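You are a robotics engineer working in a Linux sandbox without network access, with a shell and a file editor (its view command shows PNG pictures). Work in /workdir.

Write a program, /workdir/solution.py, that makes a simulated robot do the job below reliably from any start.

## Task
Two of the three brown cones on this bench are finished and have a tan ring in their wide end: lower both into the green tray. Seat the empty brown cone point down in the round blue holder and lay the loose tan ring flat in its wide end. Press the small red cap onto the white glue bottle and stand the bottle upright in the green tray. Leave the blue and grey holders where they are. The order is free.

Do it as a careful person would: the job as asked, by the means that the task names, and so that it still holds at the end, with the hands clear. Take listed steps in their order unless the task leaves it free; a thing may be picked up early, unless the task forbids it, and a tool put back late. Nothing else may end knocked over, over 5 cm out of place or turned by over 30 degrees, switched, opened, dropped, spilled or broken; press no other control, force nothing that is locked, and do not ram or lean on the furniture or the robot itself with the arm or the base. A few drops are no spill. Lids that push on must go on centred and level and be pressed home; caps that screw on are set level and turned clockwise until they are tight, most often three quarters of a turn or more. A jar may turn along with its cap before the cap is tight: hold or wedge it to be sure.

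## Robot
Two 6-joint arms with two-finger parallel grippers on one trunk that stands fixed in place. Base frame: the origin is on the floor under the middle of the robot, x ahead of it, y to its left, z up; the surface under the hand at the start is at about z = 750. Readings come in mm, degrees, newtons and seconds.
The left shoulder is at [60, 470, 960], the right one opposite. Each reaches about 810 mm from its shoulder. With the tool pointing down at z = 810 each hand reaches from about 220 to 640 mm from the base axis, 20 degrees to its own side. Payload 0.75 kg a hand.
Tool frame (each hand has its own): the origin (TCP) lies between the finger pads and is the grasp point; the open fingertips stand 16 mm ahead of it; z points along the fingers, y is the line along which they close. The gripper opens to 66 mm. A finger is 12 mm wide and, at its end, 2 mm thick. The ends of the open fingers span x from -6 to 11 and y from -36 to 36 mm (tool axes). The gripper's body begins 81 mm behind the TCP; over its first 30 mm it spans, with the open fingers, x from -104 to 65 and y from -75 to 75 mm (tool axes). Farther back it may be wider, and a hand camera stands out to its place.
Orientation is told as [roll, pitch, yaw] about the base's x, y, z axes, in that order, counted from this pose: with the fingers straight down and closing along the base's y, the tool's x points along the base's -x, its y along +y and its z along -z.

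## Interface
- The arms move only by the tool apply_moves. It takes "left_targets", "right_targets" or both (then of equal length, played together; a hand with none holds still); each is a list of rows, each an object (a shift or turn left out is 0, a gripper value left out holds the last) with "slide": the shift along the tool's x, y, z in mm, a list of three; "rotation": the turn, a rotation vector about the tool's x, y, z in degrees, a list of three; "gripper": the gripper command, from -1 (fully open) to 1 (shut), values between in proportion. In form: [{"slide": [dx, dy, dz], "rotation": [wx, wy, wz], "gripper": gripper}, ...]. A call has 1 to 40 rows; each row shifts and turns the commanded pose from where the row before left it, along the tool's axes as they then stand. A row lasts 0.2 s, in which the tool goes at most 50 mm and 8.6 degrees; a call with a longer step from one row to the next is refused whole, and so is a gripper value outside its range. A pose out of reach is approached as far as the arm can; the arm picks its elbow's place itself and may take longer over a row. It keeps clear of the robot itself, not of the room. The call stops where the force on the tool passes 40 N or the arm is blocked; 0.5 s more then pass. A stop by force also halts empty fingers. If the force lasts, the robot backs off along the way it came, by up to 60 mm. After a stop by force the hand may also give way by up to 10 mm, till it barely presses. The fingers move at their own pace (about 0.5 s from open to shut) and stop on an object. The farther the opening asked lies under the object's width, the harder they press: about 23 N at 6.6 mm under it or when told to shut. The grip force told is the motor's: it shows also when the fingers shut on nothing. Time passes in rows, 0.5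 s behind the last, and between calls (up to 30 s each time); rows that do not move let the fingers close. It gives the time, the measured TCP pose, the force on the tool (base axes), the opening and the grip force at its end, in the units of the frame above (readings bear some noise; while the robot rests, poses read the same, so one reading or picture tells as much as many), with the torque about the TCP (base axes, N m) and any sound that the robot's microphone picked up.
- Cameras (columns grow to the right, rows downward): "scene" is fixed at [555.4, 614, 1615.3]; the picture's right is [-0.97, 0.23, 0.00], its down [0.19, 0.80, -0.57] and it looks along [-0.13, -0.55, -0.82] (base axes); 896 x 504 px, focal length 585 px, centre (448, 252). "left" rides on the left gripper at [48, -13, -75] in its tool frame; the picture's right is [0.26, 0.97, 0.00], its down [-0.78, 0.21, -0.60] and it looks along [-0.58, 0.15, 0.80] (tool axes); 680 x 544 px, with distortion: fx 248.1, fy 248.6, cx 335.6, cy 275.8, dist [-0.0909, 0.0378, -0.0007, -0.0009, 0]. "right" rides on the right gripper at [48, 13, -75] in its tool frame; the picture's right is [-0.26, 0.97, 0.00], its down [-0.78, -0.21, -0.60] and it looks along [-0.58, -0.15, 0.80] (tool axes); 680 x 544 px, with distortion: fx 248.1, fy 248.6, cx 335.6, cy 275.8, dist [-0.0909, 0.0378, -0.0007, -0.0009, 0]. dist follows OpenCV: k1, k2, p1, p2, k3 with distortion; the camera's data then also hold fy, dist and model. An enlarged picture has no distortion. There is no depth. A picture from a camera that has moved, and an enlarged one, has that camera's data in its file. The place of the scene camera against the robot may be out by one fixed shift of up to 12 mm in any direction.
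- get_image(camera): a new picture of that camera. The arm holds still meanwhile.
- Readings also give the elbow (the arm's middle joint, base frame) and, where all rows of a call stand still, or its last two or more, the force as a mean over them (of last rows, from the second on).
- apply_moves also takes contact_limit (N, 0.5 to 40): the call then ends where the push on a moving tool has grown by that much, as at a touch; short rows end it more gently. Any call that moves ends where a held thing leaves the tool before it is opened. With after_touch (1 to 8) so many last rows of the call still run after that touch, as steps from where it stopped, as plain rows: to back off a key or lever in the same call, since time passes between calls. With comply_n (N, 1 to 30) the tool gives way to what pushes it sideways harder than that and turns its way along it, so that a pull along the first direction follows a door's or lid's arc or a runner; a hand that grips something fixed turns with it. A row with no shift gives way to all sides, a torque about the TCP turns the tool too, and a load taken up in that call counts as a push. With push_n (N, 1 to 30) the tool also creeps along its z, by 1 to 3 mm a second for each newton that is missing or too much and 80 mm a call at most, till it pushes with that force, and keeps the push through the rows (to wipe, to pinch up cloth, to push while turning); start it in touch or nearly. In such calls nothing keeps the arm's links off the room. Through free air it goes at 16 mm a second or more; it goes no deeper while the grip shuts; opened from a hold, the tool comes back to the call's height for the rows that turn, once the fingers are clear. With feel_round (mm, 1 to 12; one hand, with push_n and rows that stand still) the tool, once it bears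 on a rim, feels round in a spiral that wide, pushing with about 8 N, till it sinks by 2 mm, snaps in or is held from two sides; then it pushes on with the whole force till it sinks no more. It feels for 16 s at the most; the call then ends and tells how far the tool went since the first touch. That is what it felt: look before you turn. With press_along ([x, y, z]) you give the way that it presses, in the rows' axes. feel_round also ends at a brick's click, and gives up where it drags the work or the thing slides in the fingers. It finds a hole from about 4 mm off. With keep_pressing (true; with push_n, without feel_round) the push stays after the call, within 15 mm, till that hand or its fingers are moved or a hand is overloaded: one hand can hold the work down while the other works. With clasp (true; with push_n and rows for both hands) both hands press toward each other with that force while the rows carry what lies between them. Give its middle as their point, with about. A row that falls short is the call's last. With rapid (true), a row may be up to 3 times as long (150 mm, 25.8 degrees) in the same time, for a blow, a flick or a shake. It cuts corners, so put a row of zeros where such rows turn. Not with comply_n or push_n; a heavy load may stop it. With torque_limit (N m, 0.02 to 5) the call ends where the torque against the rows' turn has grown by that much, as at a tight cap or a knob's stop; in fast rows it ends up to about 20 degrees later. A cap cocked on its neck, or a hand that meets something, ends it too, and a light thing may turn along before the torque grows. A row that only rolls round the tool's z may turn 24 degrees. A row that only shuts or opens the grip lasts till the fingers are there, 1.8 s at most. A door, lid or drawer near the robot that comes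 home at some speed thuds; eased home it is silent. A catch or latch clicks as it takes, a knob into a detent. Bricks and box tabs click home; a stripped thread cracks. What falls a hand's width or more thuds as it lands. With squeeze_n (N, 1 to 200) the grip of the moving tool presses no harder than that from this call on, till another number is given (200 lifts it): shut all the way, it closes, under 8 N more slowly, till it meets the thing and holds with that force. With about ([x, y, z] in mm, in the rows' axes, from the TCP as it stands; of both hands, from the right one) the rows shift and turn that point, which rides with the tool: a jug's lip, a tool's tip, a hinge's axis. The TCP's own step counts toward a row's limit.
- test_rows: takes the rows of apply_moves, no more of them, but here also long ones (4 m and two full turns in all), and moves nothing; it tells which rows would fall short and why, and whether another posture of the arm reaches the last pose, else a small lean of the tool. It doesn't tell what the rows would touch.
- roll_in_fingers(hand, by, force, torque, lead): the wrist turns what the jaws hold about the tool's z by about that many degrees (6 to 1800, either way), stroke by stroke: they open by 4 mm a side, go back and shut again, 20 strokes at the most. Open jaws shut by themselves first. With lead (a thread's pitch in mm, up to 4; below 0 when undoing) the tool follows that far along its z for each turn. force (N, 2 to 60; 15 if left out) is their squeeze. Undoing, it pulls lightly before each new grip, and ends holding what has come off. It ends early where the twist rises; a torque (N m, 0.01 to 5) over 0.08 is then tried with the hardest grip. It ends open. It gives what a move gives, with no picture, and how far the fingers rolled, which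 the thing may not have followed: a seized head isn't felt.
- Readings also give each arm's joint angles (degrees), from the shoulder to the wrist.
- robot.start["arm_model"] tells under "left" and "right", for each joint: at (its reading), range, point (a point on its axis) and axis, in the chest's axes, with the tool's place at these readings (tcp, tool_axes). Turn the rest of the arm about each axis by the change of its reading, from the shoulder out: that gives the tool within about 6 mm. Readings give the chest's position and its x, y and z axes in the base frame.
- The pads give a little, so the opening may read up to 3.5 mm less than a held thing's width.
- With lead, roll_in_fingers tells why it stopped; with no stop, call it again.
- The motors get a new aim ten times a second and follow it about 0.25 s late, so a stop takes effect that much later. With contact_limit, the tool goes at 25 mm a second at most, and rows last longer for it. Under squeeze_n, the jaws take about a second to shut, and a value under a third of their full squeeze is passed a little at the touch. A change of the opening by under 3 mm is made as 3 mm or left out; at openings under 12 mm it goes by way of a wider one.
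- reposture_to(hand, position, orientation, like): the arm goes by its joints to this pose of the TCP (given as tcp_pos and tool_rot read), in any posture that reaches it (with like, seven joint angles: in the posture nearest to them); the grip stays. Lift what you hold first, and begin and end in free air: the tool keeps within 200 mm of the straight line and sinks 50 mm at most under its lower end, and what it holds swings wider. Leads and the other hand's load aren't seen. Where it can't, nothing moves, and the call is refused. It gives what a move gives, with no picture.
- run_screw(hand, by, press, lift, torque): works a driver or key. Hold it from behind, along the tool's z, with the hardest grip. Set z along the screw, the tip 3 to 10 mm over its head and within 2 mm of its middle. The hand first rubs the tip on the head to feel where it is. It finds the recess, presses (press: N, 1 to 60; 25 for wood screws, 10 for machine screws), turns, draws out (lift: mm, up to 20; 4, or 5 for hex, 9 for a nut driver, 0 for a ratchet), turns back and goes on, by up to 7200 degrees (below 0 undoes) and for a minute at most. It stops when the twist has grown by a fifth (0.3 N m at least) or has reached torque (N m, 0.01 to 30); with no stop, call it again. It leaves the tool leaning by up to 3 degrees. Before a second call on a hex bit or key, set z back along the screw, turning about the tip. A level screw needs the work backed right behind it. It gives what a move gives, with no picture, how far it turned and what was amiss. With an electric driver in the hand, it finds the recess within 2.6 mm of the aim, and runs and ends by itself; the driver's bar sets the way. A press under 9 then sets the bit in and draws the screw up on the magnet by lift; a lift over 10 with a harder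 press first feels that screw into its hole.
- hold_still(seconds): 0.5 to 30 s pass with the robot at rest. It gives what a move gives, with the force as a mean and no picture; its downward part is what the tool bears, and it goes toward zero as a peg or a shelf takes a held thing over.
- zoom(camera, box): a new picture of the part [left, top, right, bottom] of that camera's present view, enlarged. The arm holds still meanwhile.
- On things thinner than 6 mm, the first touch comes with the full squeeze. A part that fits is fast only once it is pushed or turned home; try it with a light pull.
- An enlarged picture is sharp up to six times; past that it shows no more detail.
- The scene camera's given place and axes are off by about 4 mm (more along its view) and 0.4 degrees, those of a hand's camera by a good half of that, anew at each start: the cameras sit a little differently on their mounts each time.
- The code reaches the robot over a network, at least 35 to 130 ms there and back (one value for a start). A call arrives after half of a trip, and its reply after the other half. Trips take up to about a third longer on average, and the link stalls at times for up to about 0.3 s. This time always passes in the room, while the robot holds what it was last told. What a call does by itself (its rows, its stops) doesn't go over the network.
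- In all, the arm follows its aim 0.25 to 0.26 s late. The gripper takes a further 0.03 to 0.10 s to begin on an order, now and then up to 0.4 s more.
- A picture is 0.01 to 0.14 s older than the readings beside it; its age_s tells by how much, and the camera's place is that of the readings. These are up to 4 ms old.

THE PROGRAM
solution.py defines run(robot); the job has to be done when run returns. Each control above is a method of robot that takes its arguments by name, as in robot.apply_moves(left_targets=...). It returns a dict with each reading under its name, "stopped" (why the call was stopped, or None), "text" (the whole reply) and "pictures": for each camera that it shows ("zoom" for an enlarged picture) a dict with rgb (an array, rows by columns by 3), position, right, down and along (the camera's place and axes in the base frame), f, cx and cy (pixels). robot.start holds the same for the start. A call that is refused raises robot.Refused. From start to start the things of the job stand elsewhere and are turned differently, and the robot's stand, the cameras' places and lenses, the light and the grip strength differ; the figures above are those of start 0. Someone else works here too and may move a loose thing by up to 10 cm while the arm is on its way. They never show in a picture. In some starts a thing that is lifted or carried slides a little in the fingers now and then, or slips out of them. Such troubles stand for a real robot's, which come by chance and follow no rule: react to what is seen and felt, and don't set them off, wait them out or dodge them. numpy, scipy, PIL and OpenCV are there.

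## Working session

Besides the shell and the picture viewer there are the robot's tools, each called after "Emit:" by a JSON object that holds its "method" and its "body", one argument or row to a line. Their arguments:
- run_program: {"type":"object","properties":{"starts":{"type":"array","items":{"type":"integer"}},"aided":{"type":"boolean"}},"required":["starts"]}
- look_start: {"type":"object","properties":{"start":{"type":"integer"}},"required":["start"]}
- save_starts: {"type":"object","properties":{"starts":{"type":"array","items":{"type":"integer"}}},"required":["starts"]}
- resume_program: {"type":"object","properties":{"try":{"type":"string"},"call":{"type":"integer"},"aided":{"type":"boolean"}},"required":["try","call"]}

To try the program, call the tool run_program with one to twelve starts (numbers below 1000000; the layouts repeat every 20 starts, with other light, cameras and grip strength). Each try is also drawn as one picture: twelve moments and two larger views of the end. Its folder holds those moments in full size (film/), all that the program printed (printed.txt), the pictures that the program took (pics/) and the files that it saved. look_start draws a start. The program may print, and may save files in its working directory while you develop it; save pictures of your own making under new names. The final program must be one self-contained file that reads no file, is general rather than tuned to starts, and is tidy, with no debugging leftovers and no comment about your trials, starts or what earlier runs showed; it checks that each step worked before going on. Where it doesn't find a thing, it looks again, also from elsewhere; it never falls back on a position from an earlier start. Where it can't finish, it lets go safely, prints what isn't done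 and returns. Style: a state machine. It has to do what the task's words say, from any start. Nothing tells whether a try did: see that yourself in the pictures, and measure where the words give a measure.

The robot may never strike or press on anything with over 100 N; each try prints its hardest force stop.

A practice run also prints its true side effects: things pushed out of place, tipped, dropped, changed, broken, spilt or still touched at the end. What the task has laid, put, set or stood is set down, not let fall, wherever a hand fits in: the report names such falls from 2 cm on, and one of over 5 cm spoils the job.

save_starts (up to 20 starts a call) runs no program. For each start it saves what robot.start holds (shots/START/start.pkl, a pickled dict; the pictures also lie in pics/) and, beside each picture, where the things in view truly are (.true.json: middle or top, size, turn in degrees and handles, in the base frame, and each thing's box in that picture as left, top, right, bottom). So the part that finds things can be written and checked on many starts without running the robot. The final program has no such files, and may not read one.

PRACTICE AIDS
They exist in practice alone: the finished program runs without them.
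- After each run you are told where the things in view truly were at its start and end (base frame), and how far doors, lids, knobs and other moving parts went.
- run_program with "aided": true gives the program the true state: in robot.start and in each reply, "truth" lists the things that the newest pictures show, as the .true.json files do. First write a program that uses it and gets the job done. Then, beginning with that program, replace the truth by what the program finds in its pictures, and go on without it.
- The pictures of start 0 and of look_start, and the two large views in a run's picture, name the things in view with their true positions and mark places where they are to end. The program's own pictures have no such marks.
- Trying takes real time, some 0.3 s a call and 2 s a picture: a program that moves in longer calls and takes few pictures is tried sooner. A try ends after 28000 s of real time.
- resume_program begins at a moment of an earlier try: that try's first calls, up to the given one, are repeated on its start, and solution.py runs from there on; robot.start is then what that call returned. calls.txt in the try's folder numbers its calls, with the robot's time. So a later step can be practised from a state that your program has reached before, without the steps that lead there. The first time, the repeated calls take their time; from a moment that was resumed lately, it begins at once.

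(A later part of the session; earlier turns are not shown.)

```bash
cd /workdir && cat src/f_plan.py
```

```text
# ---------------------------------------------------------------- planning

ROOMY = 30.0
CONE_CENTROID = 66.0
LAST_RESORT = 100.0
Way = collections.namedtuple("Way", "cost arm pose q")


class Obstacles:
    """What a moving hand has to keep clear of. Fingers and load may come close to the things aimed at."""

    def __init__(self, world, arm, aimed_at=(), carried=None):
        things = [t for t in world.things.values() if carried is None or carried not in (t, t.carrier)]
        things += [part for other in world.arms.values() if other is not arm for part in other.hand()]
        clouds = [(t, apply(t.T, t.shape.cloud)) for t in things]
        self.all = cKDTree(np.vstack([cloud for _, cloud in clouds]))
        self.beside = cKDTree(np.vstack([c for t, c in clouds if t not in aimed_at and t.carrier not in aimed_at]))

    def room(self, solids, T, exact=True):
        """The room that the solids, posed in the tool frame, have at T. Inexact: of their corners only."""
        room = np.full(T.shape[:-2], ROOMY)
        for solid in solids:
            S = T @ solid.local
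            points = solid.shape.corners @ np.swapaxes(S[..., :3, :3], -1, -2) + S[..., None, :3, 3]
            bulky = solid.name in ("palm", "wrist")
            tree = self.all if bulky else self.beside
            if exact:
                near = tree.data[tree.query_ball_point(apply(S, solid.centre), solid.shape.radius + ROOMY)]
                gap = min(part.gap(apply(inverse(S), near), ROOMY) for part in solid.shape.parts)
            else:
                gap = tree.query(points, distance_upper_bound=ROOMY)[0].min(-1)
            room = np.minimum(room, np.minimum(gap, PLATFORM.depths(points).min(-1)) + (0 if bulky else 4))
            if solid.shape.colour == "black":
                room = np.minimum(room, points[..., 2].min(-1) - BENCH_Z + (0 if bulky else 6))
        return room


def load_of(world, thing, grip):
    """The thing and what rides on it, as solids in the tool frame."""
    return [thing.at(inverse(grip))] + [t.at(inverse(grip) @ t.local) for t in world.riders(thing)]


def postures(arm, runs):
    """The best joints for each run of tool poses, and how awkward they are (infinite if unusable)."""
    q = arm.solve(runs)
    usable = ((q > LOWEST_JOINTS) & (q < HIGHEST_JOINTS)).all((-1, -2)) \
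        & (np.abs(q[..., 4]) > SINGULAR_PITCH).all(-1) & (np.ptp(q, axis=-2) < 50).all(-1)
    cost = (0.15 * np.maximum(70 - q[..., 2], 0) + 0.25 * np.maximum(28 - np.abs(q[..., 4]), 0)
            + 0.01 * np.abs(q[..., 3]) + 0.05 * np.maximum(np.abs(q[..., 3]) - 100, 0) + 0.005 * np.abs(q[..., 5]))
    cost = np.where(usable, cost.max(-1), np.inf)
    best = cost.argmin(0), np.arange(len(runs))
    return q[best], cost[best]


def backed(T, distance):
    return shifted(T, -distance * T[..., :3, 2])


def cramp(room):
    return np.where(room < 6, np.inf, 0.2 * np.maximum(25 - room, 0) + 0.6 * np.maximum(12 - room, 0))


def ways(arm, poses, runs, costs, bound, room):
    """The poses whose runs the arm can make, cheapest first. The exact room is only reckoned when needed."""
    q, awkward = postures(arm, runs)
    costs = costs + awkward
    usable = np.flatnonzero(costs < np.inf)
    queue = sorted((cost, False, k) for cost, k in zip(costs[usable] + cramp(bound(runs[usable])), usable))[:150]
    while queue and queue[0][0] < np.inf:
        cost, checked, k = heapq.heappop(queue)
        if checked:
            yield Way(cost, arm, poses[k], q[k, 0])
        else:
            heapq.heappush(queue, (costs[k] + cramp(room(poses[k], runs[k])), True, k))


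def lying(thing):
    return tilt(thing.T) > 30 and KINDS[thing.name].lying is not None


def closed_on(thing, tool):
    """The tool's pose in the thing's frame once the fingers have closed and turned a lying thing square."""
    turn = wrap(bearing(tool[:3, 1]) + 90 - bearing(thing.T[:3, 2]), 180) if lying(thing) else 0
    return inverse(nudged(thing.T, turn * np.eye(6)[5], apply(tool, FINGER_TIP))) @ tool


def picks(world, arm, thing):
    """Ways to take the thing; their poses are the tool's in the thing's frame."""
    kind, holder = KINDS[thing.name], world.holder_of(thing) or thing
    frame = pose(apply(thing.T, kind.waist * UP), rot_z(bearing(thing.T[:3, 2]))) if lying(thing) else thing.T
    T, costs = map(np.array, zip(*(kind.lying if lying(thing) else kind.standing)))
    T = frame @ T
    runs = np.stack([backed(T, kind.standoff), backed(T, kind.standoff / 2), T, shifted(T, kind.lift * UP)], 1)
    around, lifting = Obstacles(world, arm, [thing, holder]), Obstacles(world, arm, [holder], thing)
    hand = arm.hand(kind.opening)

    def room(_, run):
        load = load_of(world, thing, closed_on(thing, run[2]))
        return min(*(around.room(hand, T) for T in run[:3]), lifting.room(hand + load, run[3]))

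    costs = costs + np.where(T[:, 2, 2] > -0.2, np.inf, 0)
    return ways(arm, inverse(thing.T) @ T, runs, costs, lambda runs: around.room(hand, runs[:, 2], False), room)


def tray_places(world, thing, grip):
    """Poses in the tray's frame at which to let the thing go, with the cost of falling and crowding."""
    tray, turns = world.things["tray"], rot_z(np.array(ALL_ROUND))
    if thing.shape is CONE:
        R = (turns[:, None, None] @ rot_y(np.array([80, 71, 62]))[:, None] @ turns).reshape(-1, 3, 3)
        centroid, gap = CONE_CENTROID, 2.0
    else:
        R, centroid, gap = turns, 30.0, 0.0
    R = R[(R @ grip[:3, 2])[:, 2] < -0.45]
    points = R @ (thing.shape.points - centroid * UP).T
    low, high = points.min(2), points.max(2)
    spots = box(range(-80, 81, 20), range(-100, 101, 20), (TRAY_FLOOR[2],))[:, None]
    to_wall = (TRAY_FLOOR - np.maximum(spots + high, -spots - low))[..., :2].min(-1)
    on_bench = apply(tray.T, spots)
    taken = [t.middle for t in world.things.values() if t is not thing and t.shape in (CONE, BOTTLE)]
    for cone in (world.things.get(name) for name in ("first cone", "second cone")):
        if cone and cone is not thing and thing.shape is CONE and not world.in_tray(cone):
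            shoulder = min((arm.shoulder for arm in world.arms.values()), key=lambda s: np.linalg.norm(s - cone.middle))
            taken.append(0.25 * tray.position + 0.75 * on_bench[np.linalg.norm(on_bench - shoulder, axis=-1).argmin(), 0])
    apart = np.linalg.norm((on_bench - taken)[..., :2], axis=-1).min(1, keepdims=True)
    costs = (0.4 * (low[:, 2].max(initial=-np.inf) - low[:, 2]) + 0.1 * np.maximum(25 - to_wall, 0)
             + 0.12 * np.maximum(110 - apart, 0) + 2 * (1 + (R @ grip[:3, 2])[:, 2]))
    usable = (to_wall > 8) & (apart > 50)
    return pose(spots + (gap - low[:, 2:]) * UP - centroid * R[:, :, 2], R)[usable], costs[usable]


def seats(thing, grip):
    """Poses in its host's frame at which to let the thing go, with the cost of meeting a socket askew."""
    if thing.shape is RING:
        tips = apply(grip, BLADE_POINTS)[:, 2].min()
        return pose((CONE.height + 3 - tips) * UP, rot_z(np.arange(0, 360, 60))), 0.0
    turns = np.arange(0, 360, 10)
    if thing.shape is CAP:
        return pose(CAP_SEAT * UP, rot_z(turns)), 0.0
    askew = np.abs(wrap(turns, 60))
    return pose((CONE_SEAT + 1 + askew[:, None] / 4) * UP, rot_z(turns)), 0.8 * askew


def hover_height(thing, host):
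    return 65.0 if host is None or host.shape in (TRAY, BLUE_HOLDER) else 35.0 if thing.shape is RING else 55.0


def set_downs(world, arm, thing, grip, poses, costs, host=None):
    """Ways to let the held thing go at one of the poses, given in the host's frame or else in the base's."""
    kind = KINDS[thing.name]
    T = (host.T if host else np.eye(4)) @ poses @ grip
    runs = np.stack([shifted(T, hover_height(thing, host) * UP), T, backed(T, kind.standoff)], 1)
    around = Obstacles(world, arm, [host] if host and host.shape is not TRAY else [], thing)
    hand = arm.hand(kind.opening)
    loaded = hand + load_of(world, thing, grip)

    def room(_, run):
        return min(around.room(loaded, run[0]), around.room(loaded, run[1]), around.room(hand, run[2]))

    return ways(arm, poses, runs, costs, lambda runs: around.room(loaded, runs[:, 1], False), room)


def plan_place(world, arm, thing, host, grip):
    """The best way to bring the thing, held with this grip, to its host, or None."""
    poses, costs = tray_places(world, thing, grip) if host.shape is TRAY else seats(thing, grip)
    return next(set_downs(world, arm, thing, grip, poses, costs, host), None)


def plan_turn(world, arm, lay):
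    """The best way to lay the held thing down near where it lay, closer and with its top towards the arm."""
    poses = np.array([nudged(lay, np.r_[shift, 0, 0, turn], apply(lay, arm.held.centre))
                      for shift in box((0, 40), (-50, 0, 50), (0,)) for turn in ALL_ROUND])
    home = (arm.shoulder - poses[:, :3, 3]).T
    costs = np.abs(wrap(bearing(poses[:, :3, 2].T) - bearing(home))) / 6 + np.linalg.norm(home, axis=0) / 20
    return next(set_downs(world, arm, arm.held, inverse(arm.held.local), poses, costs), None)


def plan_transfer(world, thing, host):
    """The way of taking the thing that serves best for the whole transfer, or None.

    If no grip on a lying thing serves, the easiest one is given, to turn the thing with.
    """
    best, lowest, feasible = None, np.inf, 0
    options = heapq.merge(*(picks(world, arm, thing) for arm in world.arms.values()), key=lambda way: way.cost)
    for pick in itertools.islice(options, 80):
        if pick.cost >= lowest or feasible >= (8 if host.shape is TRAY else 40):
            break
        place = plan_place(world, pick.arm, thing, host, closed_on(thing, thing.T @ pick.pose))
        feasible += place is not None
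        cost = pick.cost + (place.cost if place else LAST_RESORT if lying(thing) else np.inf)
        if cost < lowest:
            best, lowest = pick, cost
    return best and best._replace(cost=lowest)


def raised(arm, q, height):
    """The joints with the shoulder drawn back until the tool is at least that high."""
    for lift in range(0, 60, 2):
        lifted = q - lift * np.eye(6)[1]
        if arm.true(lifted)[2, 3] >= height:
            break
    return lifted


def stretches(arm, start, end):
    """The joint path, cut in two where the wrist would straighten, which rows cannot pass."""
    if start[4] * end[4] > 0:
        return [arm.swing(start, end, 40)]
    straight = start + (end - start) * start[4] / (start[4] - end[4])
    bend = 0.8 * SINGULAR_PITCH * np.sign(end[4]) * np.eye(6)[4]
    return [arm.swing(start, straight - bend, 40), np.vstack([straight + bend, arm.swing(straight + bend, end, 40)])]


def travel(world, arm, goal):
    """Takes the arm to these joints: up, across above everything, and down."""
    solids = arm.hand() + (load_of(world, arm.held, inverse(arm.held.local)) if arm.held else [])
    obstacles = Obstacles(world, arm, carried=arm.held)
    for height in range(900, 1200, 30):
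        start, end = raised(arm, arm.q, height), raised(arm, goal, height)
        across = stretches(arm, start, end)
        if all(obstacles.room(solids, arm.true(q)) >= ROOMY for q in np.vstack(across)):
            break
    else:
        raise Trouble("no clear way")
    up = arm.swing(arm.q, start, 30) if start[1] < arm.q[1] else np.zeros((0, 6))
    if not arm.in_step:
        if len(up):
            arm.follow(up)
        arm.reposture(start)
    else:
        across[0] = np.vstack([up, across[0]])
    across[-1] = np.vstack([across[-1], arm.swing(end, goal, 25)])
    arm.follow(across[0])
    for stretch in across[1:]:
        arm.reposture(stretch[0])
        arm.follow(stretch[1:])


def park(world, arm):
    """Folds the arm back over the robot's own platform, out of the way and out of the picture."""
    T = pose(arm.shoulder + 265 * level(-60 * arm.outward) + 90 * UP, aim(-60 * arm.outward, 85))
    goal = solutions(arm.shoulder, T)[0]
    if np.abs(goal - arm.q).max() > 5:
        travel(world, arm, goal)


def go(world, arm, goal):
    """Takes the arm to these joints once the other one is out of the way."""
    for other in world.arms.values():
        if other is not arm:
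            park(world, other)
    travel(world, arm, goal)


def lookout(point, arms):
    """An arm and its joints from which its camera overlooks the point."""
    options = []
    for arm in arms:
        axes = [aim(bearing(point - arm.shoulder), dip) for dip in (68, 60, 75, 50)]
        q, cost = postures(arm, np.array([[backed(pose(point + 40 * UP, R), 190 / -R[2, 2])] for R in axes]))
        cost = cost + np.arange(len(axes)) + np.linalg.norm(point - arm.shoulder) / 100
        options.append((cost.min(), arm, q[cost.argmin(), 0]))
    cost, arm, q = min(options, key=lambda option: option[0])
    if np.isinf(cost):
        raise OutOfReach("no view of that place")
    return arm, q
```

```bash
cd /workdir && cat src/g_job.py
```

```text
# ---------------------------------------------------------------- the job

STEPS = {"first cone": "tray", "second cone": "tray", "cap": "bottle", "bottle": "tray",
         "empty cone": "blue holder", "ring": "empty cone"}
UNDONE = {
    "first cone": "a finished cone is not in the tray",
    "second cone": "a finished cone is not in the tray",
    "cap": "the cap is not pressed onto the bottle",
    "bottle": "the bottle does not stand in the tray",
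    "empty cone": "the empty cone is not seated in the blue holder",
    "ring": "the ring does not lie flat in its cone",
}
MOST_ATTEMPTS = 7
MOST_TROUBLES = 25
MOST_LOOKOUTS = 14
SEARCH_GRID = box((420, 640), (0, -200, 200, -400, 400), (BENCH_Z,))
COMFORTABLE = 16.0
CAP_FORCE = 27.0


class Job:
    """The state machine. Each state is a method that returns the next one."""

    def __init__(self, robot):
        self.world = World(robot)
        self.things = self.world.things
        self.attempts, self.troubles = collections.Counter(), 0
        self.arm = self.thing = self.host = self.pick = self.place = self.origin = self.way_out = None
        self.hopeless, self.calibrated, self.reviewed = set(), False, False

    def run(self):
        state = self.survey
        while state:
            try:
                state = state()
            except (Trouble, ValueError) as trouble:
                print(f"{state.__name__}: {trouble}")
                self.troubles += 1
                state = self.recover if self.troubles < MOST_TROUBLES else self.give_up
        undone = [UNDONE[name] for name in STEPS if not self.done(name)]
        print("Not done: " + "; ".join(undone) if undone else "The job is done.")

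    # -------- what is known

    def known(self, name):
        return name in self.things and self.things[name].trust > 0

    def done(self, name):
        if not (self.known(name) and STEPS[name] in self.things):
            return False
        thing, host = self.things[name], self.things[STEPS[name]]
        if name == "ring":
            return thing.carrier is host and tilt(thing.local) < 8
        if name == "cap":
            return thing.carrier is host and self.world.snapped()
        if name == "empty cone":
            return thing.carrier is None and self.world.holder_of(thing) is host and self.world.seated(thing)
        return thing.carrier is None and self.world.in_tray(thing) and (thing.shape is CONE or tilt(thing.T) < 10)

    def ready(self, name):
        """Whether the step can be begun as things stand. What fell into its place is set down anew."""
        if not (self.known(name) and self.known(STEPS[name])) or self.done(name) and not self.things[name].fell:
            return False
        host = self.things[STEPS[name]]
        if name == "empty cone":
            return all(self.world.holder_of(t) is not host for t in self.things.values() if t.name != name)
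        if name == "ring":
            return self.done("empty cone")
        return name != "cap" or tilt(host.T) < 10

    def doubtful(self):
        """The names of the things that need another look."""
        certain = [t.name for t in self.things.values() if t.trust >= 1 and (t.shape is not CONE or t.handled or t.tan_seen)]
        return [name for name in KINDS if name not in certain and name not in self.hopeless]

    def overlook(self, point, arms):
        arm, q = lookout(point, arms)
        go(self.world, arm, q)
        return self.world.view(arm.side)

    def views(self):
        """Views of the bench, for as long as something is missing: ever closer and from elsewhere."""
        world = self.world
        yield world.view("scene")
        if not self.calibrated:
            for arm in world.arms.values():
                points = [t.position for t in self.things.values() if t.shape is CONE] or [np.r_[450, 0, BENCH_Z]]
                with contextlib.suppress(OutOfReach):
                    yield self.overlook(min(points, key=lambda p: np.linalg.norm(p - arm.shoulder)), [arm])
            self.calibrated = True
        visited = []
        while self.doubtful() and len(visited) < MOST_LOOKOUTS:
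            points = [self.things[name].middle for name in self.doubtful() if name in self.things]
            focus = points[0] if points else SEARCH_GRID[0]
            points += sorted(SEARCH_GRID, key=lambda p: np.linalg.norm(p - focus))
            points = [p for p in points if all(np.linalg.norm((p - v)[:2]) > 60 for v in visited)]
            if not points:
                break
            visited.append(np.r_[points[0][:2], BENCH_Z])
            yield world.zoom(visited[-1], 330)
            if self.doubtful():
                with contextlib.suppress(OutOfReach):
                    yield self.overlook(visited[-1], world.arms.values())

    def sight(self, wanted):
        """Looks through the working hand's camera and makes sure that nothing has moved."""
        world = self.world
        moved = world.look(world.view(self.arm.side), wanted)
        if not moved and wanted.trust <= 0:
            moved = world.look(world.zoom(wanted.middle, 330), wanted)
        if moved:
            raise Trouble(f"the {moved[0].name} has moved")
        if wanted.trust <= 0:
            raise Trouble(f"the {wanted.name} is gone")

    def holding(self):
        return self.arm.opening > KINDS[self.thing.name].widths[0]

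    def check_hold(self):
        if not self.holding():
            raise Trouble(f"the fingers do not hold the {self.thing.name}")

    def over_place(self, height):
        """The tool pose that holds the thing this high over its place."""
        return shifted(self.host.T @ self.place.pose, height * UP) @ inverse(self.thing.local)

    def sight_place(self):
        """Looks at the place and at the held thing, which must not have slid far since the plan."""
        planned = self.over_place(0)
        self.check_hold()
        self.sight(self.host)
        if (np.linalg.norm(difference(self.over_place(0), planned).reshape(2, 3), axis=1) > (12, 8)).any():
            raise Trouble(f"the {self.thing.name} has slid in the fingers")

    def let_go(self):
        arm, kind = self.arm, KINDS[self.thing.name]
        arm.grip(kind.opening)
        self.world.settle(self.thing)
        self.thing.fell = False
        self.world.jostle(self.host)
        arm.held = None
        for thing in [self.thing] + self.world.riders(self.thing):
            thing.witnesses = {"hand": 0.6}
        self.way_out = backed(arm.T, kind.standoff)

    # -------- states

    def survey(self):
        for arm in self.world.arms.values():
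            park(self.world, arm)
        for view in self.views():
            doubtful = self.doubtful()
            self.world.look(view)
            for name in KINDS:
                if name in doubtful + self.doubtful():
                    self.world.find(view, name)
            self.world.sort_cones(view)
        self.hopeless.update(self.doubtful())
        return self.choose

    def choose(self):
        """Takes the first step that can be done in comfort, else the least awkward one."""
        options = []
        for name, host in STEPS.items():
            if self.ready(name) and self.attempts[name] < MOST_ATTEMPTS:
                way = plan_transfer(self.world, self.things[name], self.things[host])
                if way:
                    cost = way.cost + (2 * LAST_RESORT if name == "bottle" and not self.done("cap") else 0)
                    options.append((cost, name, way))
                    if cost < COMFORTABLE:
                        break
        if not options:
            return self.finish if self.reviewed else self.review
        _, name, self.pick = min(options)
        self.arm, self.thing, self.host = self.pick.arm, self.things[name], self.things[STEPS[name]]
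        self.attempts[name] += 1
        self.hopeless.discard(name)
        self.reviewed = False
        return self.approach

    def approach(self):
        arm, thing, grip, kind = self.arm, self.thing, self.pick.pose, KINDS[self.thing.name]
        arm.grip(kind.opening)
        go(self.world, arm, self.pick.q)
        self.sight(thing)
        self.way_out = backed(thing.T @ grip, kind.standoff)
        if arm.miss(self.way_out) > 4:
            arm.move(self.way_out)
        arm.move(backed(thing.T @ grip, 0.45 * kind.standoff), 12, 2.0)
        self.sight(thing)
        arm.move(thing.T @ grip, 10, 1.5)
        self.sight(thing)
        if arm.miss(thing.T @ grip) > 2:
            arm.move(thing.T @ grip, 10, 1.5)
        return self.grip

    def grip(self):
        arm, thing = self.arm, self.thing
        arm.grip(0)
        if not self.holding() or arm.opening > KINDS[thing.name].widths[1]:
            raise Trouble(f"the fingers have missed the {thing.name}")
        holder = self.world.holder_of(thing)
        if holder:
            socket = bearing(thing.T[:3, 0]) + (0 if self.world.seated(thing) else 30)
            holder.local = pose(holder.position, rot_z(socket))
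            self.world.jostle(holder)
        thing.local, thing.carrier = inverse(closed_on(thing, arm.T)), arm
        arm.held, self.origin, self.way_out, thing.handled = thing, thing.T, None, True
        across = apply(thing.local, apply(inverse(thing.local), FINGER_TIP)[2] * UP)[1]
        thing.local = shifted(thing.local, [0, -across, 0])
        self.world.belief.restart(thing, GRIP_SLACK)
        arm.move(shifted(arm.T, KINDS[thing.name].lift * UP), 12)
        return self.carry

    def carry(self):
        self.check_hold()
        self.sight(self.host)
        self.place = plan_place(self.world, self.arm, self.thing, self.host, inverse(self.thing.local))
        if self.place is None:
            return self.put_back
        travel(self.world, self.arm, self.place.q)
        return self.lower

    def lower(self):
        arm, hover = self.arm, hover_height(self.thing, self.host)
        self.sight_place()
        self.way_out = self.over_place(hover)
        arm.move(self.way_out, 12, 3.0)
        if self.host.shape is TRAY:
            arm.move(self.over_place(15), 12)
            self.sight_place()
            arm.move(self.over_place(0), 8, 2.0)
            return self.release
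        for _ in range(3):
            arm.move(self.over_place(hover - 17), 8, 1.0)
            self.sight_place()
            if arm.miss(self.over_place(hover - 17)) < 1.5:
                break
        if self.thing.shape is CAP:
            return self.thread
        arm.move(self.over_place(0), 8, 1.0)
        return self.release

    def thread(self):
        """Feels the cap over the nozzle's tip, varying the aim in depth, which the camera judges least well."""
        arm, tip = self.arm, BOTTLE.height - CAP_SEAT
        for beyond in (-0.5, -2.0, 1.0):
            self.world.look(self.world.zoom(apply(self.host.T, CAP_SEAT * UP), 180))
            offset = beyond * unit((self.thing.position - arm.camera.position) * [1, 1, 0])
            arm.move(shifted(self.over_place(tip + 6), offset), 8, 1.0)
            if arm.probe(shifted(self.over_place(tip - 10), offset)) < 5.5:
                return self.press
            arm.move(self.over_place(tip + 9), 6)
            self.world.jostle(self.host)
            self.sight_place()
        raise Trouble("the cap does not go over the nozzle")

    def press(self):
        arm = self.arm
        if arm.probe(self.over_place(4)) > 12:
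            raise Trouble("the cap sticks on the nozzle")
        arm.move(self.over_place(4), 6, 1.5)
        seated = shifted(arm.T, apply(self.host.T, CAP_SEAT * UP) - self.thing.position)
        arm.press(seated, CAP_FORCE, self.world.snapped)
        if not self.world.snapped() and arm.T[2, 3] < seated[2, 3] - 8:
            raise Trouble("the bottle is not under the cap")
        return self.release

    def release(self):
        thing = self.thing
        self.check_hold()
        self.let_go()
        if thing.name in PERCHES:
            self.world.perch(thing)
        return self.check

    def check(self):
        world = self.world
        self.arm.move(self.way_out, 10)
        self.way_out = None
        world.look(world.view(self.arm.side), self.thing)
        if self.doubtful():
            world.look(world.zoom(self.thing.middle, 330))
        return self.survey if self.doubtful() else self.choose

    def review(self):
        """Looks the work over once more from close by."""
        self.hopeless.clear()
        for name in ("tray", "blue holder"):
            if self.known(name):
                with contextlib.suppress(OutOfReach):
                    self.world.look(self.overlook(self.things[name].position, self.world.arms.values()))
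        self.reviewed = True
        return self.survey

    def put_back(self):
        """Sets the held thing down where it was taken; if it lay there, then turned to be taken better."""
        arm, thing = self.arm, self.thing
        turn = plan_turn(self.world, arm, self.origin) if lying(thing.at(self.origin)) else None
        T = (turn.pose if turn else self.origin) @ inverse(thing.local)
        above = shifted(T, KINDS[thing.name].lift * UP)
        if arm.miss(above) > 40:
            travel(self.world, arm, turn.q if turn else arm.nearest(above, self.pick.q))
        arm.move(above, 12, 2.0)
        arm.move(T, 8, 2.0)
        self.let_go()
        return self.check

    def recover(self):
        arm, way_out, self.way_out = self.arm, self.way_out, None
        if arm is None:
            return self.survey
        if arm.held:
            arm.grip(0)
        if arm.held and not self.holding():
            height = self.thing.middle[2]
            self.let_go()
            self.way_out, self.thing.fell = None, self.thing.name not in PERCHES and height > self.thing.middle[2] + 15
            for thing in [self.thing] + self.world.riders(self.thing):
                thing.witnesses = {}
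        if not arm.held:
            arm.grip(KINDS[self.thing.name].opening)
        if way_out is not None:
            arm.move(way_out, 12)
        if arm.held:
            self.attempts[self.thing.name] += 1
            go_on = self.attempts[self.thing.name] < MOST_ATTEMPTS and self.known(self.host.name)
            return self.carry if go_on else self.put_back
        return self.survey

    def give_up(self):
        """Leaves the hands empty and as clear as they will go."""
        if self.arm and self.arm.held:
            with contextlib.suppress(Trouble):
                self.put_back()
            with contextlib.suppress(Trouble):
                if self.arm.held:
                    self.let_go()
                self.arm.move(self.way_out, 10)
        return self.finish

    def finish(self):
        for arm in self.world.arms.values():
            with contextlib.suppress(Trouble):
                park(self.world, arm)
        return None


def run(robot):
    Job(robot).run()
```

```bash
cd /workdir && cat src/d_arm.py src/e_world.py
```

```text
# ---------------------------------------------------------------- arms
# Joints: waist, shoulder, elbow, forearm roll, wrist pitch, wrist roll.

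SHOULDER = np.array([60.0, 470.0, 0.0])
UPPER_ARM = np.array([59.55, 0.0, 300.0])
FOREARM = 300.0
HAND = 199.8
FULLY_OPEN = 66.0
LOWEST_JOINTS = np.array([-110, -80, 42, -165, -98, -166])
HIGHEST_JOINTS = np.array([110, 63, 165, 165, 118, 166])
SINGULAR_PITCH = 12.0
STIFFNESS = np.array([2.0, 2.35, 2.6, 0.9, 0.6, 0.3])  # N m for each degree by which a joint trails
ARM_SLACK = np.array([1.5, 1.0, 1.0, 3.0, 3.0, 3.0, 5.0, 5.0, 4.0])
ARM_DRIFT = np.array([0.1, 0.08, 0.08, 0.3, 0.25, 0.3, 0.3, 0.3, 0.3])
MOUNT_SLACK = np.array([3.0, 3.0, 3.0, 0.25, 0.25, 0.25])


class Trouble(Exception):
    """A step did not go as planned."""


class OutOfReach(Trouble):
    """The arm has no usable posture for a pose."""


def links(shoulder, q):
    """The poses of upper arm, forearm, wrist and tool."""
    upper = pose(shoulder, rot_z(q[0]) @ rot_y(q[1]))
    fore = upper @ pose(UPPER_ARM, rot_y(q[2]))
    wrist = fore @ pose(FOREARM * UP, rot_z(q[3]) @ rot_y(q[4]))
    return upper, fore, wrist, wrist @ pose(HAND * UP, rot_z(q[5]))


def joint_levers(shoulder, q):
    """The nudge about the base's origin that a degree of each joint gives the tool."""
    upper, fore, wrist, _ = links(shoulder, q)
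    axes = np.array([UP, upper[:3, 1], fore[:3, 1], fore[:3, 2], wrist[:3, 1], wrist[:3, 2]])
    points = np.array([link[:3, 3] for link in (upper, upper, fore, wrist, wrist, wrist)])
    return np.c_[np.radians(np.cross(points, axes)), axes].T


def solutions(shoulder, T):
    """Joints for the tool poses, for both signs of the wrist pitch; NaN where out of reach."""
    way = T[..., :3, 3] - HAND * T[..., :3, 2] - shoulder
    out, length = np.hypot(way[..., 0], way[..., 1]), np.linalg.norm(UPPER_ARM)
    cosine = ((way ** 2).sum(-1) - length ** 2 - FOREARM ** 2) / (2 * length * FOREARM)
    bend = np.arccos(np.where(np.abs(cosine) < 1, cosine, np.nan))
    lean = np.arctan2(out, way[..., 2]) - np.arctan2(FOREARM * np.sin(bend), length + FOREARM * np.cos(bend))
    crank = np.arctan2(UPPER_ARM[0], UPPER_ARM[2])
    arm = np.degrees([np.arctan2(way[..., 1], way[..., 0]), lean - crank, bend + crank])
    W = rot_y(-arm[1] - arm[2]) @ rot_z(-arm[0]) @ T[..., :3, :3]
    return np.array([np.stack([*arm, *np.degrees([np.arctan2(k * W[..., 1, 2], k * W[..., 0, 2]),
                                                  k * np.arccos(np.clip(W[..., 2, 2], -1, 1)),
                                                  np.arctan2(k * W[..., 2, 1], -k * W[..., 2, 0])])], -1)
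                     for k in (1, -1)])


def row(A, B):
    """The row of apply_moves that leads from pose A to pose B."""
    step = inverse(A) @ B
    return {"slide": step[:3, 3].tolist(), "rotation": to_rotvec(step[:3, :3]).tolist()}


class Arm:
    """One arm. q holds the joints as read; T is the true tool pose, as far as pictures tell it."""

    def __init__(self, robot, side, belief, sounds):
        self.robot, self.side, self.belief, self.sounds = robot, side, belief, sounds
        self.outward = 1 if side == "left" else -1
        self.signs = np.array([-self.outward, 1, 1, -self.outward, 1, -self.outward])
        self.shoulder = robot.start["chest position"] + self.outward * SHOULDER * [self.outward, 1, 1]
        self.errors = np.zeros(9)
        self.extra_lead = np.zeros((3, 6))
        self.q, self.held, self.in_step = None, None, False
        belief.restart(self, ARM_SLACK)
        self.note(robot.start)
        self.command = self.q + self.lead(self.q, 0)
        self.mount = inverse(self.read(self.q)) @ camera_pose(robot.start["pictures"][side])
        self.camera = Body(self.mount, self)
        belief.restart(self.camera, MOUNT_SLACK)

    def read(self, q):
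        return links(self.shoulder, q)[3]

    def true(self, q):
        return shifted(self.read(q + self.errors[:6]), self.errors[6:])

    def solve(self, T):
        """The joint readings at which the tool is truly at the poses, for both wrist postures."""
        return solutions(self.shoulder, shifted(T, -self.errors[6:])) - self.errors[:6]

    def nearest(self, T, q):
        options = self.solve(T)
        options[:, 3::2] = q[3::2] + wrap(options[:, 3::2] - q[3::2])
        if np.isnan(options).any():
            raise OutOfReach("out of reach")
        return options[np.abs(options - q).sum(1).argmin()]

    def levers(self):
        return {self: np.c_[joint_levers(self.shoulder + self.errors[6:], self.q + self.errors[:6]), np.eye(6, 3)]}

    def correct(self, step):
        self.errors = self.errors + step
        self.T = self.true(self.q)

    def take_pose(self, T, q):
        """Adopts the joints near q that give the tool pose as read, which is finer than they are."""
        J = np.linalg.solve(lever(T[:3, 3]), joint_levers(self.shoulder, q)) * np.repeat([1, 3], 3)[:, None]
        miss = difference(T, self.read(q)) * np.repeat([1, 3], 3)
        q = q + np.linalg.solve(J.T @ J + 0.05 * np.eye(6), J.T @ miss)
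        if self.q is not None:
            self.belief.loosen(self, ARM_DRIFT * np.sqrt(min(np.abs(q - self.q).max() / 30, 2)))
        self.q, self.T = q, self.true(q)

    def note(self, reply):
        R = Rotation.from_euler("xyz", reply[f"{self.side}_tool_rot"], degrees=True).as_matrix()
        joints = np.delete(reply[f"{self.side}_joint angles"], 2) * self.signs
        self.take_pose(pose(reply[f"{self.side}_tcp_pos"], R @ FINGERS_DOWN), joints)
        self.opening = reply[f"{self.side}_opening"]
        self.reply = reply

    def blades(self, opening=None):
        half = (self.opening if opening is None else opening) / 2
        return [Thing("finger", BLADES[side], pose([0, side * half, 0]), self) for side in (1, -1)]

    def behind_blades(self, opening=None):
        half = (self.opening if opening is None else opening) / 2
        return [Thing("knuckle", KNUCKLES[side], pose([0, side * half, 0]), self) for side in (1, -1)] \
            + [Thing("palm", PALM, np.eye(4), self)]

    def hand(self, opening=None):
        return self.blades(opening) + self.behind_blades(opening) + [Thing("wrist", WRIST, np.eye(4), self)]

    def whole(self):
        upper, fore = links(self.shoulder, self.q)[:2]
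        return self.hand() + [Thing("link", LINK, T) for T in (upper @ pose(UPPER_ARM * [0.4, 0, 0]), fore)]

    def lead(self, q, way):
        """How far the command must lie ahead of each joint to move it that way, or to hold it (0)."""
        upper, fore, wrist, tool = (link[:3, 3] @ level(q[0]) / 300 for link in links(np.zeros(3), q))
        on_shoulder = 0.45 * fore + 0.4 * wrist + 0.15 * tool - upper
        on_elbow = 0.65 * wrist + 0.35 * tool - fore
        sag = np.array([0, 1.08 * on_shoulder, 0.4 * on_elbow, 0, 0, 0])
        friction = np.array([0.18, 0.55 + 0.6 * abs(on_shoulder), 0.5, 0.2, 0.35, 0.22])
        return way * friction - sag + self.extra_lead[way, np.arange(6)]

    def call(self, control, **arguments):
        try:
            reply = control(**arguments)
        except self.robot.Refused as refusal:
            raise Trouble(f"refused: {refusal}") from refusal
        self.note(reply)
        self.sounds += re.findall(r"\b(snap|pop)\b", reply["text"])
        if reply["stopped"] or np.abs(self.q - self.command).max() > 15:
            self.command, self.in_step = self.q + self.lead(self.q, 0), False
            raise Trouble(f"stopped: {reply['stopped'] or 'fell short'}")
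        return reply

    def send(self, commands, pace, **options):
        """Moves the command through these joint values, at most pace mm a row."""
        rows, ends = [], []
        previous = self.command
        for command in commands:
            mm, degrees = np.linalg.norm(difference(self.read(command), self.read(previous)).reshape(2, 3), axis=1)
            n = int(max(mm / pace, degrees / 6, np.abs(command - previous).max() / 7)) + 1
            steps = np.linspace(previous, command, n + 1)
            rows += [row(self.read(a), self.read(b)) for a, b in zip(steps, steps[1:])]
            ends += list(steps[1:])
            previous = command
        for first in range(0, len(rows), 40):
            self.command = ends[:first + 40][-1]
            self.call(self.robot.apply_moves, **{f"{self.side}_targets": rows[first:first + 40]}, **options)

    def follow(self, path, learn=True):
        """Takes the joints along the path, one point a row, and leaves them at rest."""
        commands, previous = [], self.q
        total = np.abs(np.diff(np.vstack([self.q, path]), axis=0)).sum(0)
        way = np.zeros(6, int)
        for q in path:
            before, way = way, (np.sign(q - previous) * (total > [0.05, 0.05, 0.07, 0.2, 0.15, 0.4])).astype(int)
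            if (way != before)[:3].any():
                commands.append(previous + self.lead(previous, way))
            commands.append(q + self.lead(q, way))
            previous = q
        self.send(commands + commands[-1:] * 2 + [previous + self.lead(previous, 0)], 45)
        if learn:
            extra = self.extra_lead[way, np.arange(6)] + 0.5 * (previous - self.q) * np.abs(way)
            self.extra_lead[way, np.arange(6)] = np.clip(extra, -0.7, 0.7)

    def line(self, T, pace):
        """The joints on the straight way to the tool pose."""
        path = [self.q]
        for step in between(self.T, T, pace, 5):
            path.append(self.nearest(step, path[-1]))
        return np.array(path[1:])

    def swing(self, start, end, pace):
        """The joints on the straight way in joint space."""
        coarse = np.array([self.read(q)[:3, 3] for q in np.linspace(start, end, 7)])
        length = 6 * np.linalg.norm(np.diff(coarse, axis=0), axis=1).max()
        return np.linspace(start, end, int(max(length / pace, np.abs(end - start).max() / 6)) + 2)[1:]

    def miss(self, T):
        """How far the fingertips are from where they would be at the tool pose."""
        tips = box((4,), (-20, 20), (10,))
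        return np.linalg.norm(apply(T, tips) - apply(self.T, tips), axis=1).max()

    def move(self, T, pace=20, tolerance=np.inf):
        """Goes straight to the tool pose and corrects itself until it is within the tolerance."""
        self.follow(self.line(T, pace))
        for _ in range(4):
            if self.miss(T) <= tolerance:
                break
            self.follow(self.line(T, pace))
        return self.miss(T)

    def probe(self, T):
        """Goes gently down to the tool pose without insisting. Returns how far above it the tool stays."""
        self.follow(self.line(T, 4), learn=False)
        return self.T[2, 3] - T[2, 3]

    def press(self, T, force, until):
        """Presses straight down towards the tool pose, ever harder until told or up to this force.

        The soft joints would make the tool skid sideways, so each joint is given its own share of
        the load, and what the tool still strays from the vertical through T is corrected.
        """
        correction = np.zeros(6)
        for load in np.arange(3, force + 1, 3):
            q = self.nearest(shifted(T, (self.T[2, 3] - T[2, 3]) * UP), self.q)
            correction += 0.6 * (q - self.q)
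            J = np.linalg.solve(lever(T[:3, 3]), joint_levers(self.shoulder, q))
            unloaded, share = q + self.lead(q, 0) + correction, -load * np.degrees(J[2]) / 1000 / STIFFNESS
            self.send([unloaded + share] * 2, 10)
            if until() or self.T[2, 3] < T[2, 3] - 10:
                break
        self.send([unloaded + share / 3] * 2, 10)

    def reposture(self, q):
        command, before = q + self.lead(q, 0), self.command
        T, self.command = self.read(command), command
        try:
            self.call(self.robot.reposture_to, hand=self.side, position=T[:3, 3].tolist(),
                      orientation=Rotation.from_matrix(T[:3, :3] @ FINGERS_DOWN).as_euler("xyz", degrees=True).tolist(),
                      like=np.insert(command * self.signs, 2, 0).tolist())
        except Trouble:
            self.command = before if self.command is command else self.command
            raise
        self.in_step = True

    def grip(self, opening, **options):
        value = float(np.clip(1 - 2 * opening / FULLY_OPEN, -1, 1))
        self.call(self.robot.apply_moves, **{f"{self.side}_targets": [{"gripper": value}, {}]}, **options)


# ---------------------------------------------------------------- what is on the bench

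BENCH_LOW, BENCH_HIGH = np.array([280.0, -560.0]), np.array([800.0, 560.0])
SCENE_SLACK = np.array([8.0, 8.0, 8.0, 0.4, 0.4, 0.4])
RESTING_SLACK = np.array([8.0, 8.0, 0.3, 0.3, 0.3, 10.0])
JOSTLE_SLACK = np.array([2.0, 2.0, 0.0, 0.0, 0.0, 0.5])
GRIP_SLACK = np.array([1.5, 0.6, 1.5, 2.0, 3.0, 2.0])
CREEP_SLACK = np.array([2.0, 0.2, 2.0, 0.7, 3.0, 0.7])
SLIDE_SLACK = np.array([6.0, 0.5, 6.0, 3.0, 12.0, 3.0])
STRAY = 150.0
CONE_SEAT = 4.0
RING_SEAT = 83.0
CAP_SEAT = 79.0
PERCHES = {"ring": ("empty cone", RING_SEAT, [2.0, 2.0, 3.0, 6.0, 6.0, 6.0]),
           "cap": ("bottle", CAP_SEAT, [0.5, 0.5, 1.5, 1.0, 1.0, 1.0])}
CONE_SLOPE = 18.5
FINGER_TIP = np.array([4.0, 0.0, 16.3])


def resting(shape, R, turns):
    """The shape lying on the level with these axes, its middle over the origin, at each turn."""
    T = pose(-R @ shape.centre, R)
    return list(pose(R=rot_z(np.array(turns))) @ shifted(T, -apply(T, shape.points)[:, 2].min() * UP))


def grips(headings, dips, height, depth, cost):
    """Tool poses with the fingertips that deep past a point on the z axis, each with its cost."""
    return [(pose(height * UP - aim(heading, dip) @ (FINGER_TIP - depth * UP), aim(heading, dip)), cost(heading, dip))
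            for heading in headings for dip in dips]


def grips_across(twists, depth, lean=1.0):
    """Grips on something that lies along the x axis, leaning over its top by no more than this sine.

    The closing fingers turn it by the twist.
    """
    return grips([end + twist for end in (0, 180) for twist in twists], range(30, 151, 10), 0, depth,
                 lambda heading, dip: 8 + abs(wrap(heading, 180)) / 8 if aim(heading, dip)[0, 2] > -lean else np.inf)


ALL_ROUND, SIXTH, FLATS = range(0, 360, 15), range(0, 60, 20), range(0, 360, 60)
UPRIGHT, OVER = np.eye(3), rot_x(180)
# How a kind of thing rests, as it should and after a fall, and the fit that counts as finding it.
# Then how it is taken: standing, or lying and at which height along its axis; the opening for that and
# the widths that the fingers may close on; how far off the hand pauses and how high it lifts at first.
Kind = collections.namedtuple("Kind", "shape usual fallen sure standing lying waist opening widths standoff lift",
                              defaults=[None] * 7)
CONES = Kind(
    CONE, resting(CONE, UPRIGHT, SIXTH),
    resting(CONE, rot_y(90 - CONE_SLOPE) @ rot_z(-30), ALL_ROUND) + resting(CONE, OVER, SIXTH), 0.55,
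    grips(FLATS, (14, 20, 28, 35), 57.5, 0, lambda _, dip: (dip - 22) ** 2 / 60),
    grips_across((-24, -12, 0, 12, 24), 10, 0.36), 53, FULLY_OPEN, (34, 63), 75, 60)
KINDS = {
    "tray": Kind(TRAY, resting(TRAY, UPRIGHT, range(0, 180, 10)), [], 0.4),
    "blue holder": Kind(BLUE_HOLDER, [np.eye(4)], [], 0.5),
    "grey holder": Kind(GREY_HOLDER, [np.eye(4)], [], 0.5),
    "first cone": CONES,
    "second cone": CONES,
    "empty cone": CONES,
    "ring": Kind(
        RING, resting(RING, UPRIGHT, SIXTH), resting(RING, OVER, SIXTH), 0.6,
        grips(FLATS, range(50, 131, 10), 14.7, 5, lambda _, dip: abs(dip - 90) / 10),
        None, None, FULLY_OPEN, (52, 62), 55, 40),
    "cap": Kind(
        CAP, [np.eye(4)], resting(CAP, rot_y(92.4), ALL_ROUND), 0.72,
        grips(ALL_ROUND, (50, 60, 70, 80, 90, 105), 23, 8, lambda _, dip: abs(dip - 80) / 15),
        grips_across(range(-45, 46, 15), 2.5), 19, 36, (5, 15), 60, 40),
    "bottle": Kind(
        BOTTLE, resting(BOTTLE, UPRIGHT, range(0, 180, 45)), resting(BOTTLE, rot_x(90), ALL_ROUND), 0.45,
        grips(ALL_ROUND, (30, 45, 60, 75, 90, 140), 67.5, 4, lambda _, dip: abs(dip - 60) / 15),
        grips_across(range(-45, 46, 15), 5), 70, 42, (9, 24), 75, 40),
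}


class World:
    """The things found so far, and the cameras that keep them up to date."""

    def __init__(self, robot):
        self.robot, self.belief, self.things, self.sounds = robot, Belief(), {}, []
        self.arms = {side: Arm(robot, side, self.belief, self.sounds) for side in ("left", "right")}
        self.scene = Body(camera_pose(robot.start["pictures"]["scene"]))
        self.belief.restart(self.scene, SCENE_SLACK)
        self.white = {name: bench_colour(picture["rgb"]) for name, picture in robot.start["pictures"].items()}
        self.viewpoints = set()
        self.overview = self.view("scene", robot.start["pictures"]["scene"])

    def view(self, name, picture=None):
        picture = picture or self.robot.get_image(camera=name)["pictures"][name]
        own = self.arms.get(name)
        camera = own.camera if own else self.scene
        blinds = [part for arm in self.arms.values()
                  for part in (arm.blades() + arm.behind_blades() if arm is own else arm.whole())]
        viewpoint = next((p for p in self.viewpoints if np.linalg.norm(p - camera.position) < 80), tuple(camera.position))
        self.viewpoints.add(viewpoint)
        return View(picture, camera, self.white[name], blinds, viewpoint)

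    def zoom(self, point, span):
        """The scene camera's view of about span mm around the point."""
        whole = self.overview
        size = whole.size * np.clip(span / whole.pixel(point) / whole.size[1], 1 / 6, 1)
        corner = np.clip(whole.project(point)[0] - size / 2, 0, whole.size - size)
        frame = np.r_[corner, corner + size].astype(int).tolist()
        return self.view("scene", self.robot.zoom(camera="scene", box=frame)["pictures"]["zoom"])

    def snapped(self):
        """Whether the cap was heard to snap on and has not popped off since."""
        return self.sounds[-1:] == ["snap"]

    def in_tray(self, thing):
        tray = self.things.get("tray", thing)
        return tray is not thing and (np.abs(apply(inverse(tray.T), thing.middle)[:2]) < TRAY_FLOOR[:2]).all()

    def holder_of(self, thing):
        """The holder that the thing stands in, if any."""
        holders = [t for t in self.things.values() if t.shape in HOLDERS]
        if thing.shape is CONE and tilt(thing.T) < 30:
            return next((t for t in holders if np.linalg.norm((t.position - thing.middle)[:2]) < 20), None)
        return None

    def seated(self, cone):
        """Whether a cone in a holder is down in its six-sided socket, rather than lodged askew."""
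        return cone.position[2] - self.holder_of(cone).position[2] < CONE_SEAT + 3.5

    def riders(self, thing):
        return [t for t in self.things.values() if t.carrier is thing]

    def put(self, thing):
        """Enters the thing as resting on the bench, in the tray or in a holder."""
        holder = self.holder_of(thing)
        floor = BENCH_Z + (CONE_SEAT if holder else TRAY_FLOOR[2] * self.in_tray(thing))
        thing.ride(None)
        thing.local = shifted(thing.T, (floor - apply(thing.T, thing.shape.points)[:, 2].min()) * UP)
        self.things[thing.name] = thing
        play = [0, 0, 5 if thing.handled else 1, 1.5, 1.5, 0] if holder else 0
        self.belief.restart(thing, np.maximum(RESTING_SLACK, play))

    def jostle(self, thing):
        """Allows for a thing having been pushed a little by the work."""
        if thing and thing.carrier is None:
            self.belief.loosen(thing, JOSTLE_SLACK)

    def settle(self, thing):
        """Enters a thing that was let go as having come to rest in the nearest way."""
        T, middle = thing.T, thing.middle
        if tilt(T) < 30:
            rest = pose(R=rot_z(bearing(T[:3, 0])))
        else:
            rest = max(KINDS[thing.name].fallen, key=lambda rest: rest[:3, 2] @ T[:3, 2])
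        thing.carrier, thing.local = None, shifted(rest, middle - apply(rest, thing.centre))
        self.put(thing)

    def perch(self, thing, local=None):
        """Enters the ring as lying in its cone, or the cap as sitting on the bottle."""
        host, height, slack = PERCHES[thing.name]
        thing.carrier, thing.local = self.things[host], pose(height * UP) if local is None else local
        self.things[thing.name] = thing
        self.belief.restart(thing, slack)

    def apart_from(self, thing):
        return [t for t in self.things.values() if thing not in (t, t.carrier)]

    def follow_slide(self, view, thing):
        """Finds the held thing anew if looser fits, lower in the fingers, show that it has slid."""
        others, riders = self.apart_from(thing), self.riders(thing)
        down = -thing.carrier.T[2, :3] * [1, 0, 1]
        starts = [(0, CREEP_SLACK)] + [(drop, SLIDE_SLACK) for drop in (0, 10, 20, 30)]
        still, *slid = (try_out(view, Thing(thing.name, thing.shape, shifted(thing.local, drop * down), thing.carrier),
                                slack, others, riders, True) for drop, slack in starts)
        best = max(slid, key=merit)
        if merit(best) > max(merit(still) + 0.12, 0.35):
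            thing.local = best.local
        self.belief.loosen(thing, CREEP_SLACK)

    def update(self, view):
        """Corrects everything by the view, leaving out what is not where it was thought to be."""
        for thing in self.things.values():
            thing.seen = thing.quality = 0.0
        things = [t for t in self.things.values() if view.covers(t)]
        arm = view.camera.carrier
        fingers = [b for b in view.blinds if b.name == "finger" and b.carrier is arm and not arm.held]
        for _ in range(3):
            fit = Fit(self.belief, view, things + fingers, self.things.values())
            fit.search()
            fit.search()
            fit.refine()
            if not any(astray(t) for t in things):
                fit.keep()
                break
            fit.undo()
            things = [t for t in things if not astray(t)]
        for thing in self.things.values():
            if merit(thing) > 0.3:
                thing.witnesses[view.viewpoint] = max(merit(thing), thing.witnesses.get(view.viewpoint, 0))
            elif astray(thing) and thing.seen > 0.5 and (arm or view.viewpoint in thing.witnesses):
                thing.witnesses = {"against": -0.45}

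    def candidates(self, view, thing, near):
        """Poses of the thing that fit the view, the likelier kinds first, each with a handicap."""
        kind, others = KINDS[thing.name], self.apart_from(thing)
        low, high = BENCH_LOW, BENCH_HIGH
        if near is not None:
            low, high = np.maximum(low, near[:2] - STRAY), np.minimum(high, near[:2] + STRAY)
        disturbed = thing.handled or thing.name in self.things and thing.trust <= 0
        host, height, slack = PERCHES.get(thing.name, (None, 0, 0))
        if thing.handled and host in self.things and tilt(self.things[host].T) < 10:
            trial = Thing(thing.name, thing.shape, pose(height * UP), self.things[host])
            yield try_out(view, trial, slack, others, search=True), -0.1
        riders = [t for t in self.riders(thing) if t.shape is CAP and self.snapped()]
        for rests, handicap in ((kind.usual, 0.0), (kind.fallen if disturbed else [], 0.05)):
            for trial in detect(view, thing, riders, others, rests, low, high) if rests else ():
                yield trial, handicap

    def find(self, view, name, near=None):
        """Looks for the thing in the view and adopts a find that clearly beats what was known."""
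        if name == "cap" and self.snapped():
            return False
        kind = KINDS[name]
        thing = self.things.get(name) or Thing(name, kind.shape, np.eye(4))
        earlier = max(thing.witnesses.values(), default=0) if near is None else 0
        best, to_beat = None, max(kind.sure, merit(thing) + 0.15, earlier + 0.1)
        for trial, handicap in self.candidates(view, thing, near) if to_beat < 1 else ():
            if merit(trial) - handicap > to_beat and trial.seen > 0.35:
                best, to_beat = trial, merit(trial) - handicap
            if to_beat > 0.93:
                break
        if best is None:
            return False
        thing.local = pose(best.position, thing.T[:3, :3]) if thing.shape in HOLDERS else best.local
        thing.carrier, thing.tan_seen = best.carrier, []
        thing.witnesses = {view.viewpoint: merit(best)}
        if best.carrier:
            self.perch(thing, best.local)
        else:
            self.put(thing)
        fit = Fit(self.belief, view, [thing], self.things.values())
        fit.refine()
        fit.keep()
        return True

    def look(self, view, wanted=None):
        """Takes the view in. Returns the things that have turned up elsewhere in it."""
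        arm = view.camera.carrier
        if arm and arm.held:
            self.follow_slide(view, arm.held)
        self.update(view)
        suspect = [t for t in self.things.values() if t.carrier is None and t.seen > 0.4 and t.shape is not TRAY
                   and (t.trust < 0 or t is wanted and t.quality < KINDS[t.name].sure)]
        return [t for t in suspect if self.find(view, t.name, t.middle)]

    def note_tan(self, view, cone):
        """Notes how much tan the cone shows in its wide end, if the view can tell."""
        points = apply(cone.T, np.vstack([loop(radius, 88) for radius in (17, 21, 25)]))
        uv, inside = view.project(points)
        inside &= ~view.hidden(points, [t for t in self.things.values() if t.carrier is not cone] + view.blinds)
        if inside.mean() > 0.3 and merit(cone) > 0.3:
            cone.tan_seen.append(sample(view.likeness("tan"), uv[inside]).mean())

    def sort_cones(self, view):
        """Names the untouched cones after what their wide ends show; the one in the blue holder is the first."""
        cones = [t for t in self.things.values() if t.shape is CONE and not t.handled]
        for cone in cones:
            self.note_tan(view, cone)
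        for cone in cones:
            del self.things[cone.name]

        def misfit(cone, name):
            in_blue = self.holder_of(cone) is self.things.get("blue holder", cone)
            return abs(np.mean(cone.tan_seen or 0.55) - (name != "empty cone")) + 0.01 * (in_blue != (name == "first cone"))

        free = [name for name, kind in KINDS.items() if kind is CONES and name not in self.things]
        names = min(itertools.permutations(free, len(cones)), key=lambda names: sum(map(misfit, cones, names)))
        for cone, name in zip(cones, names):
            cone.name, self.things[name] = name, cone
```

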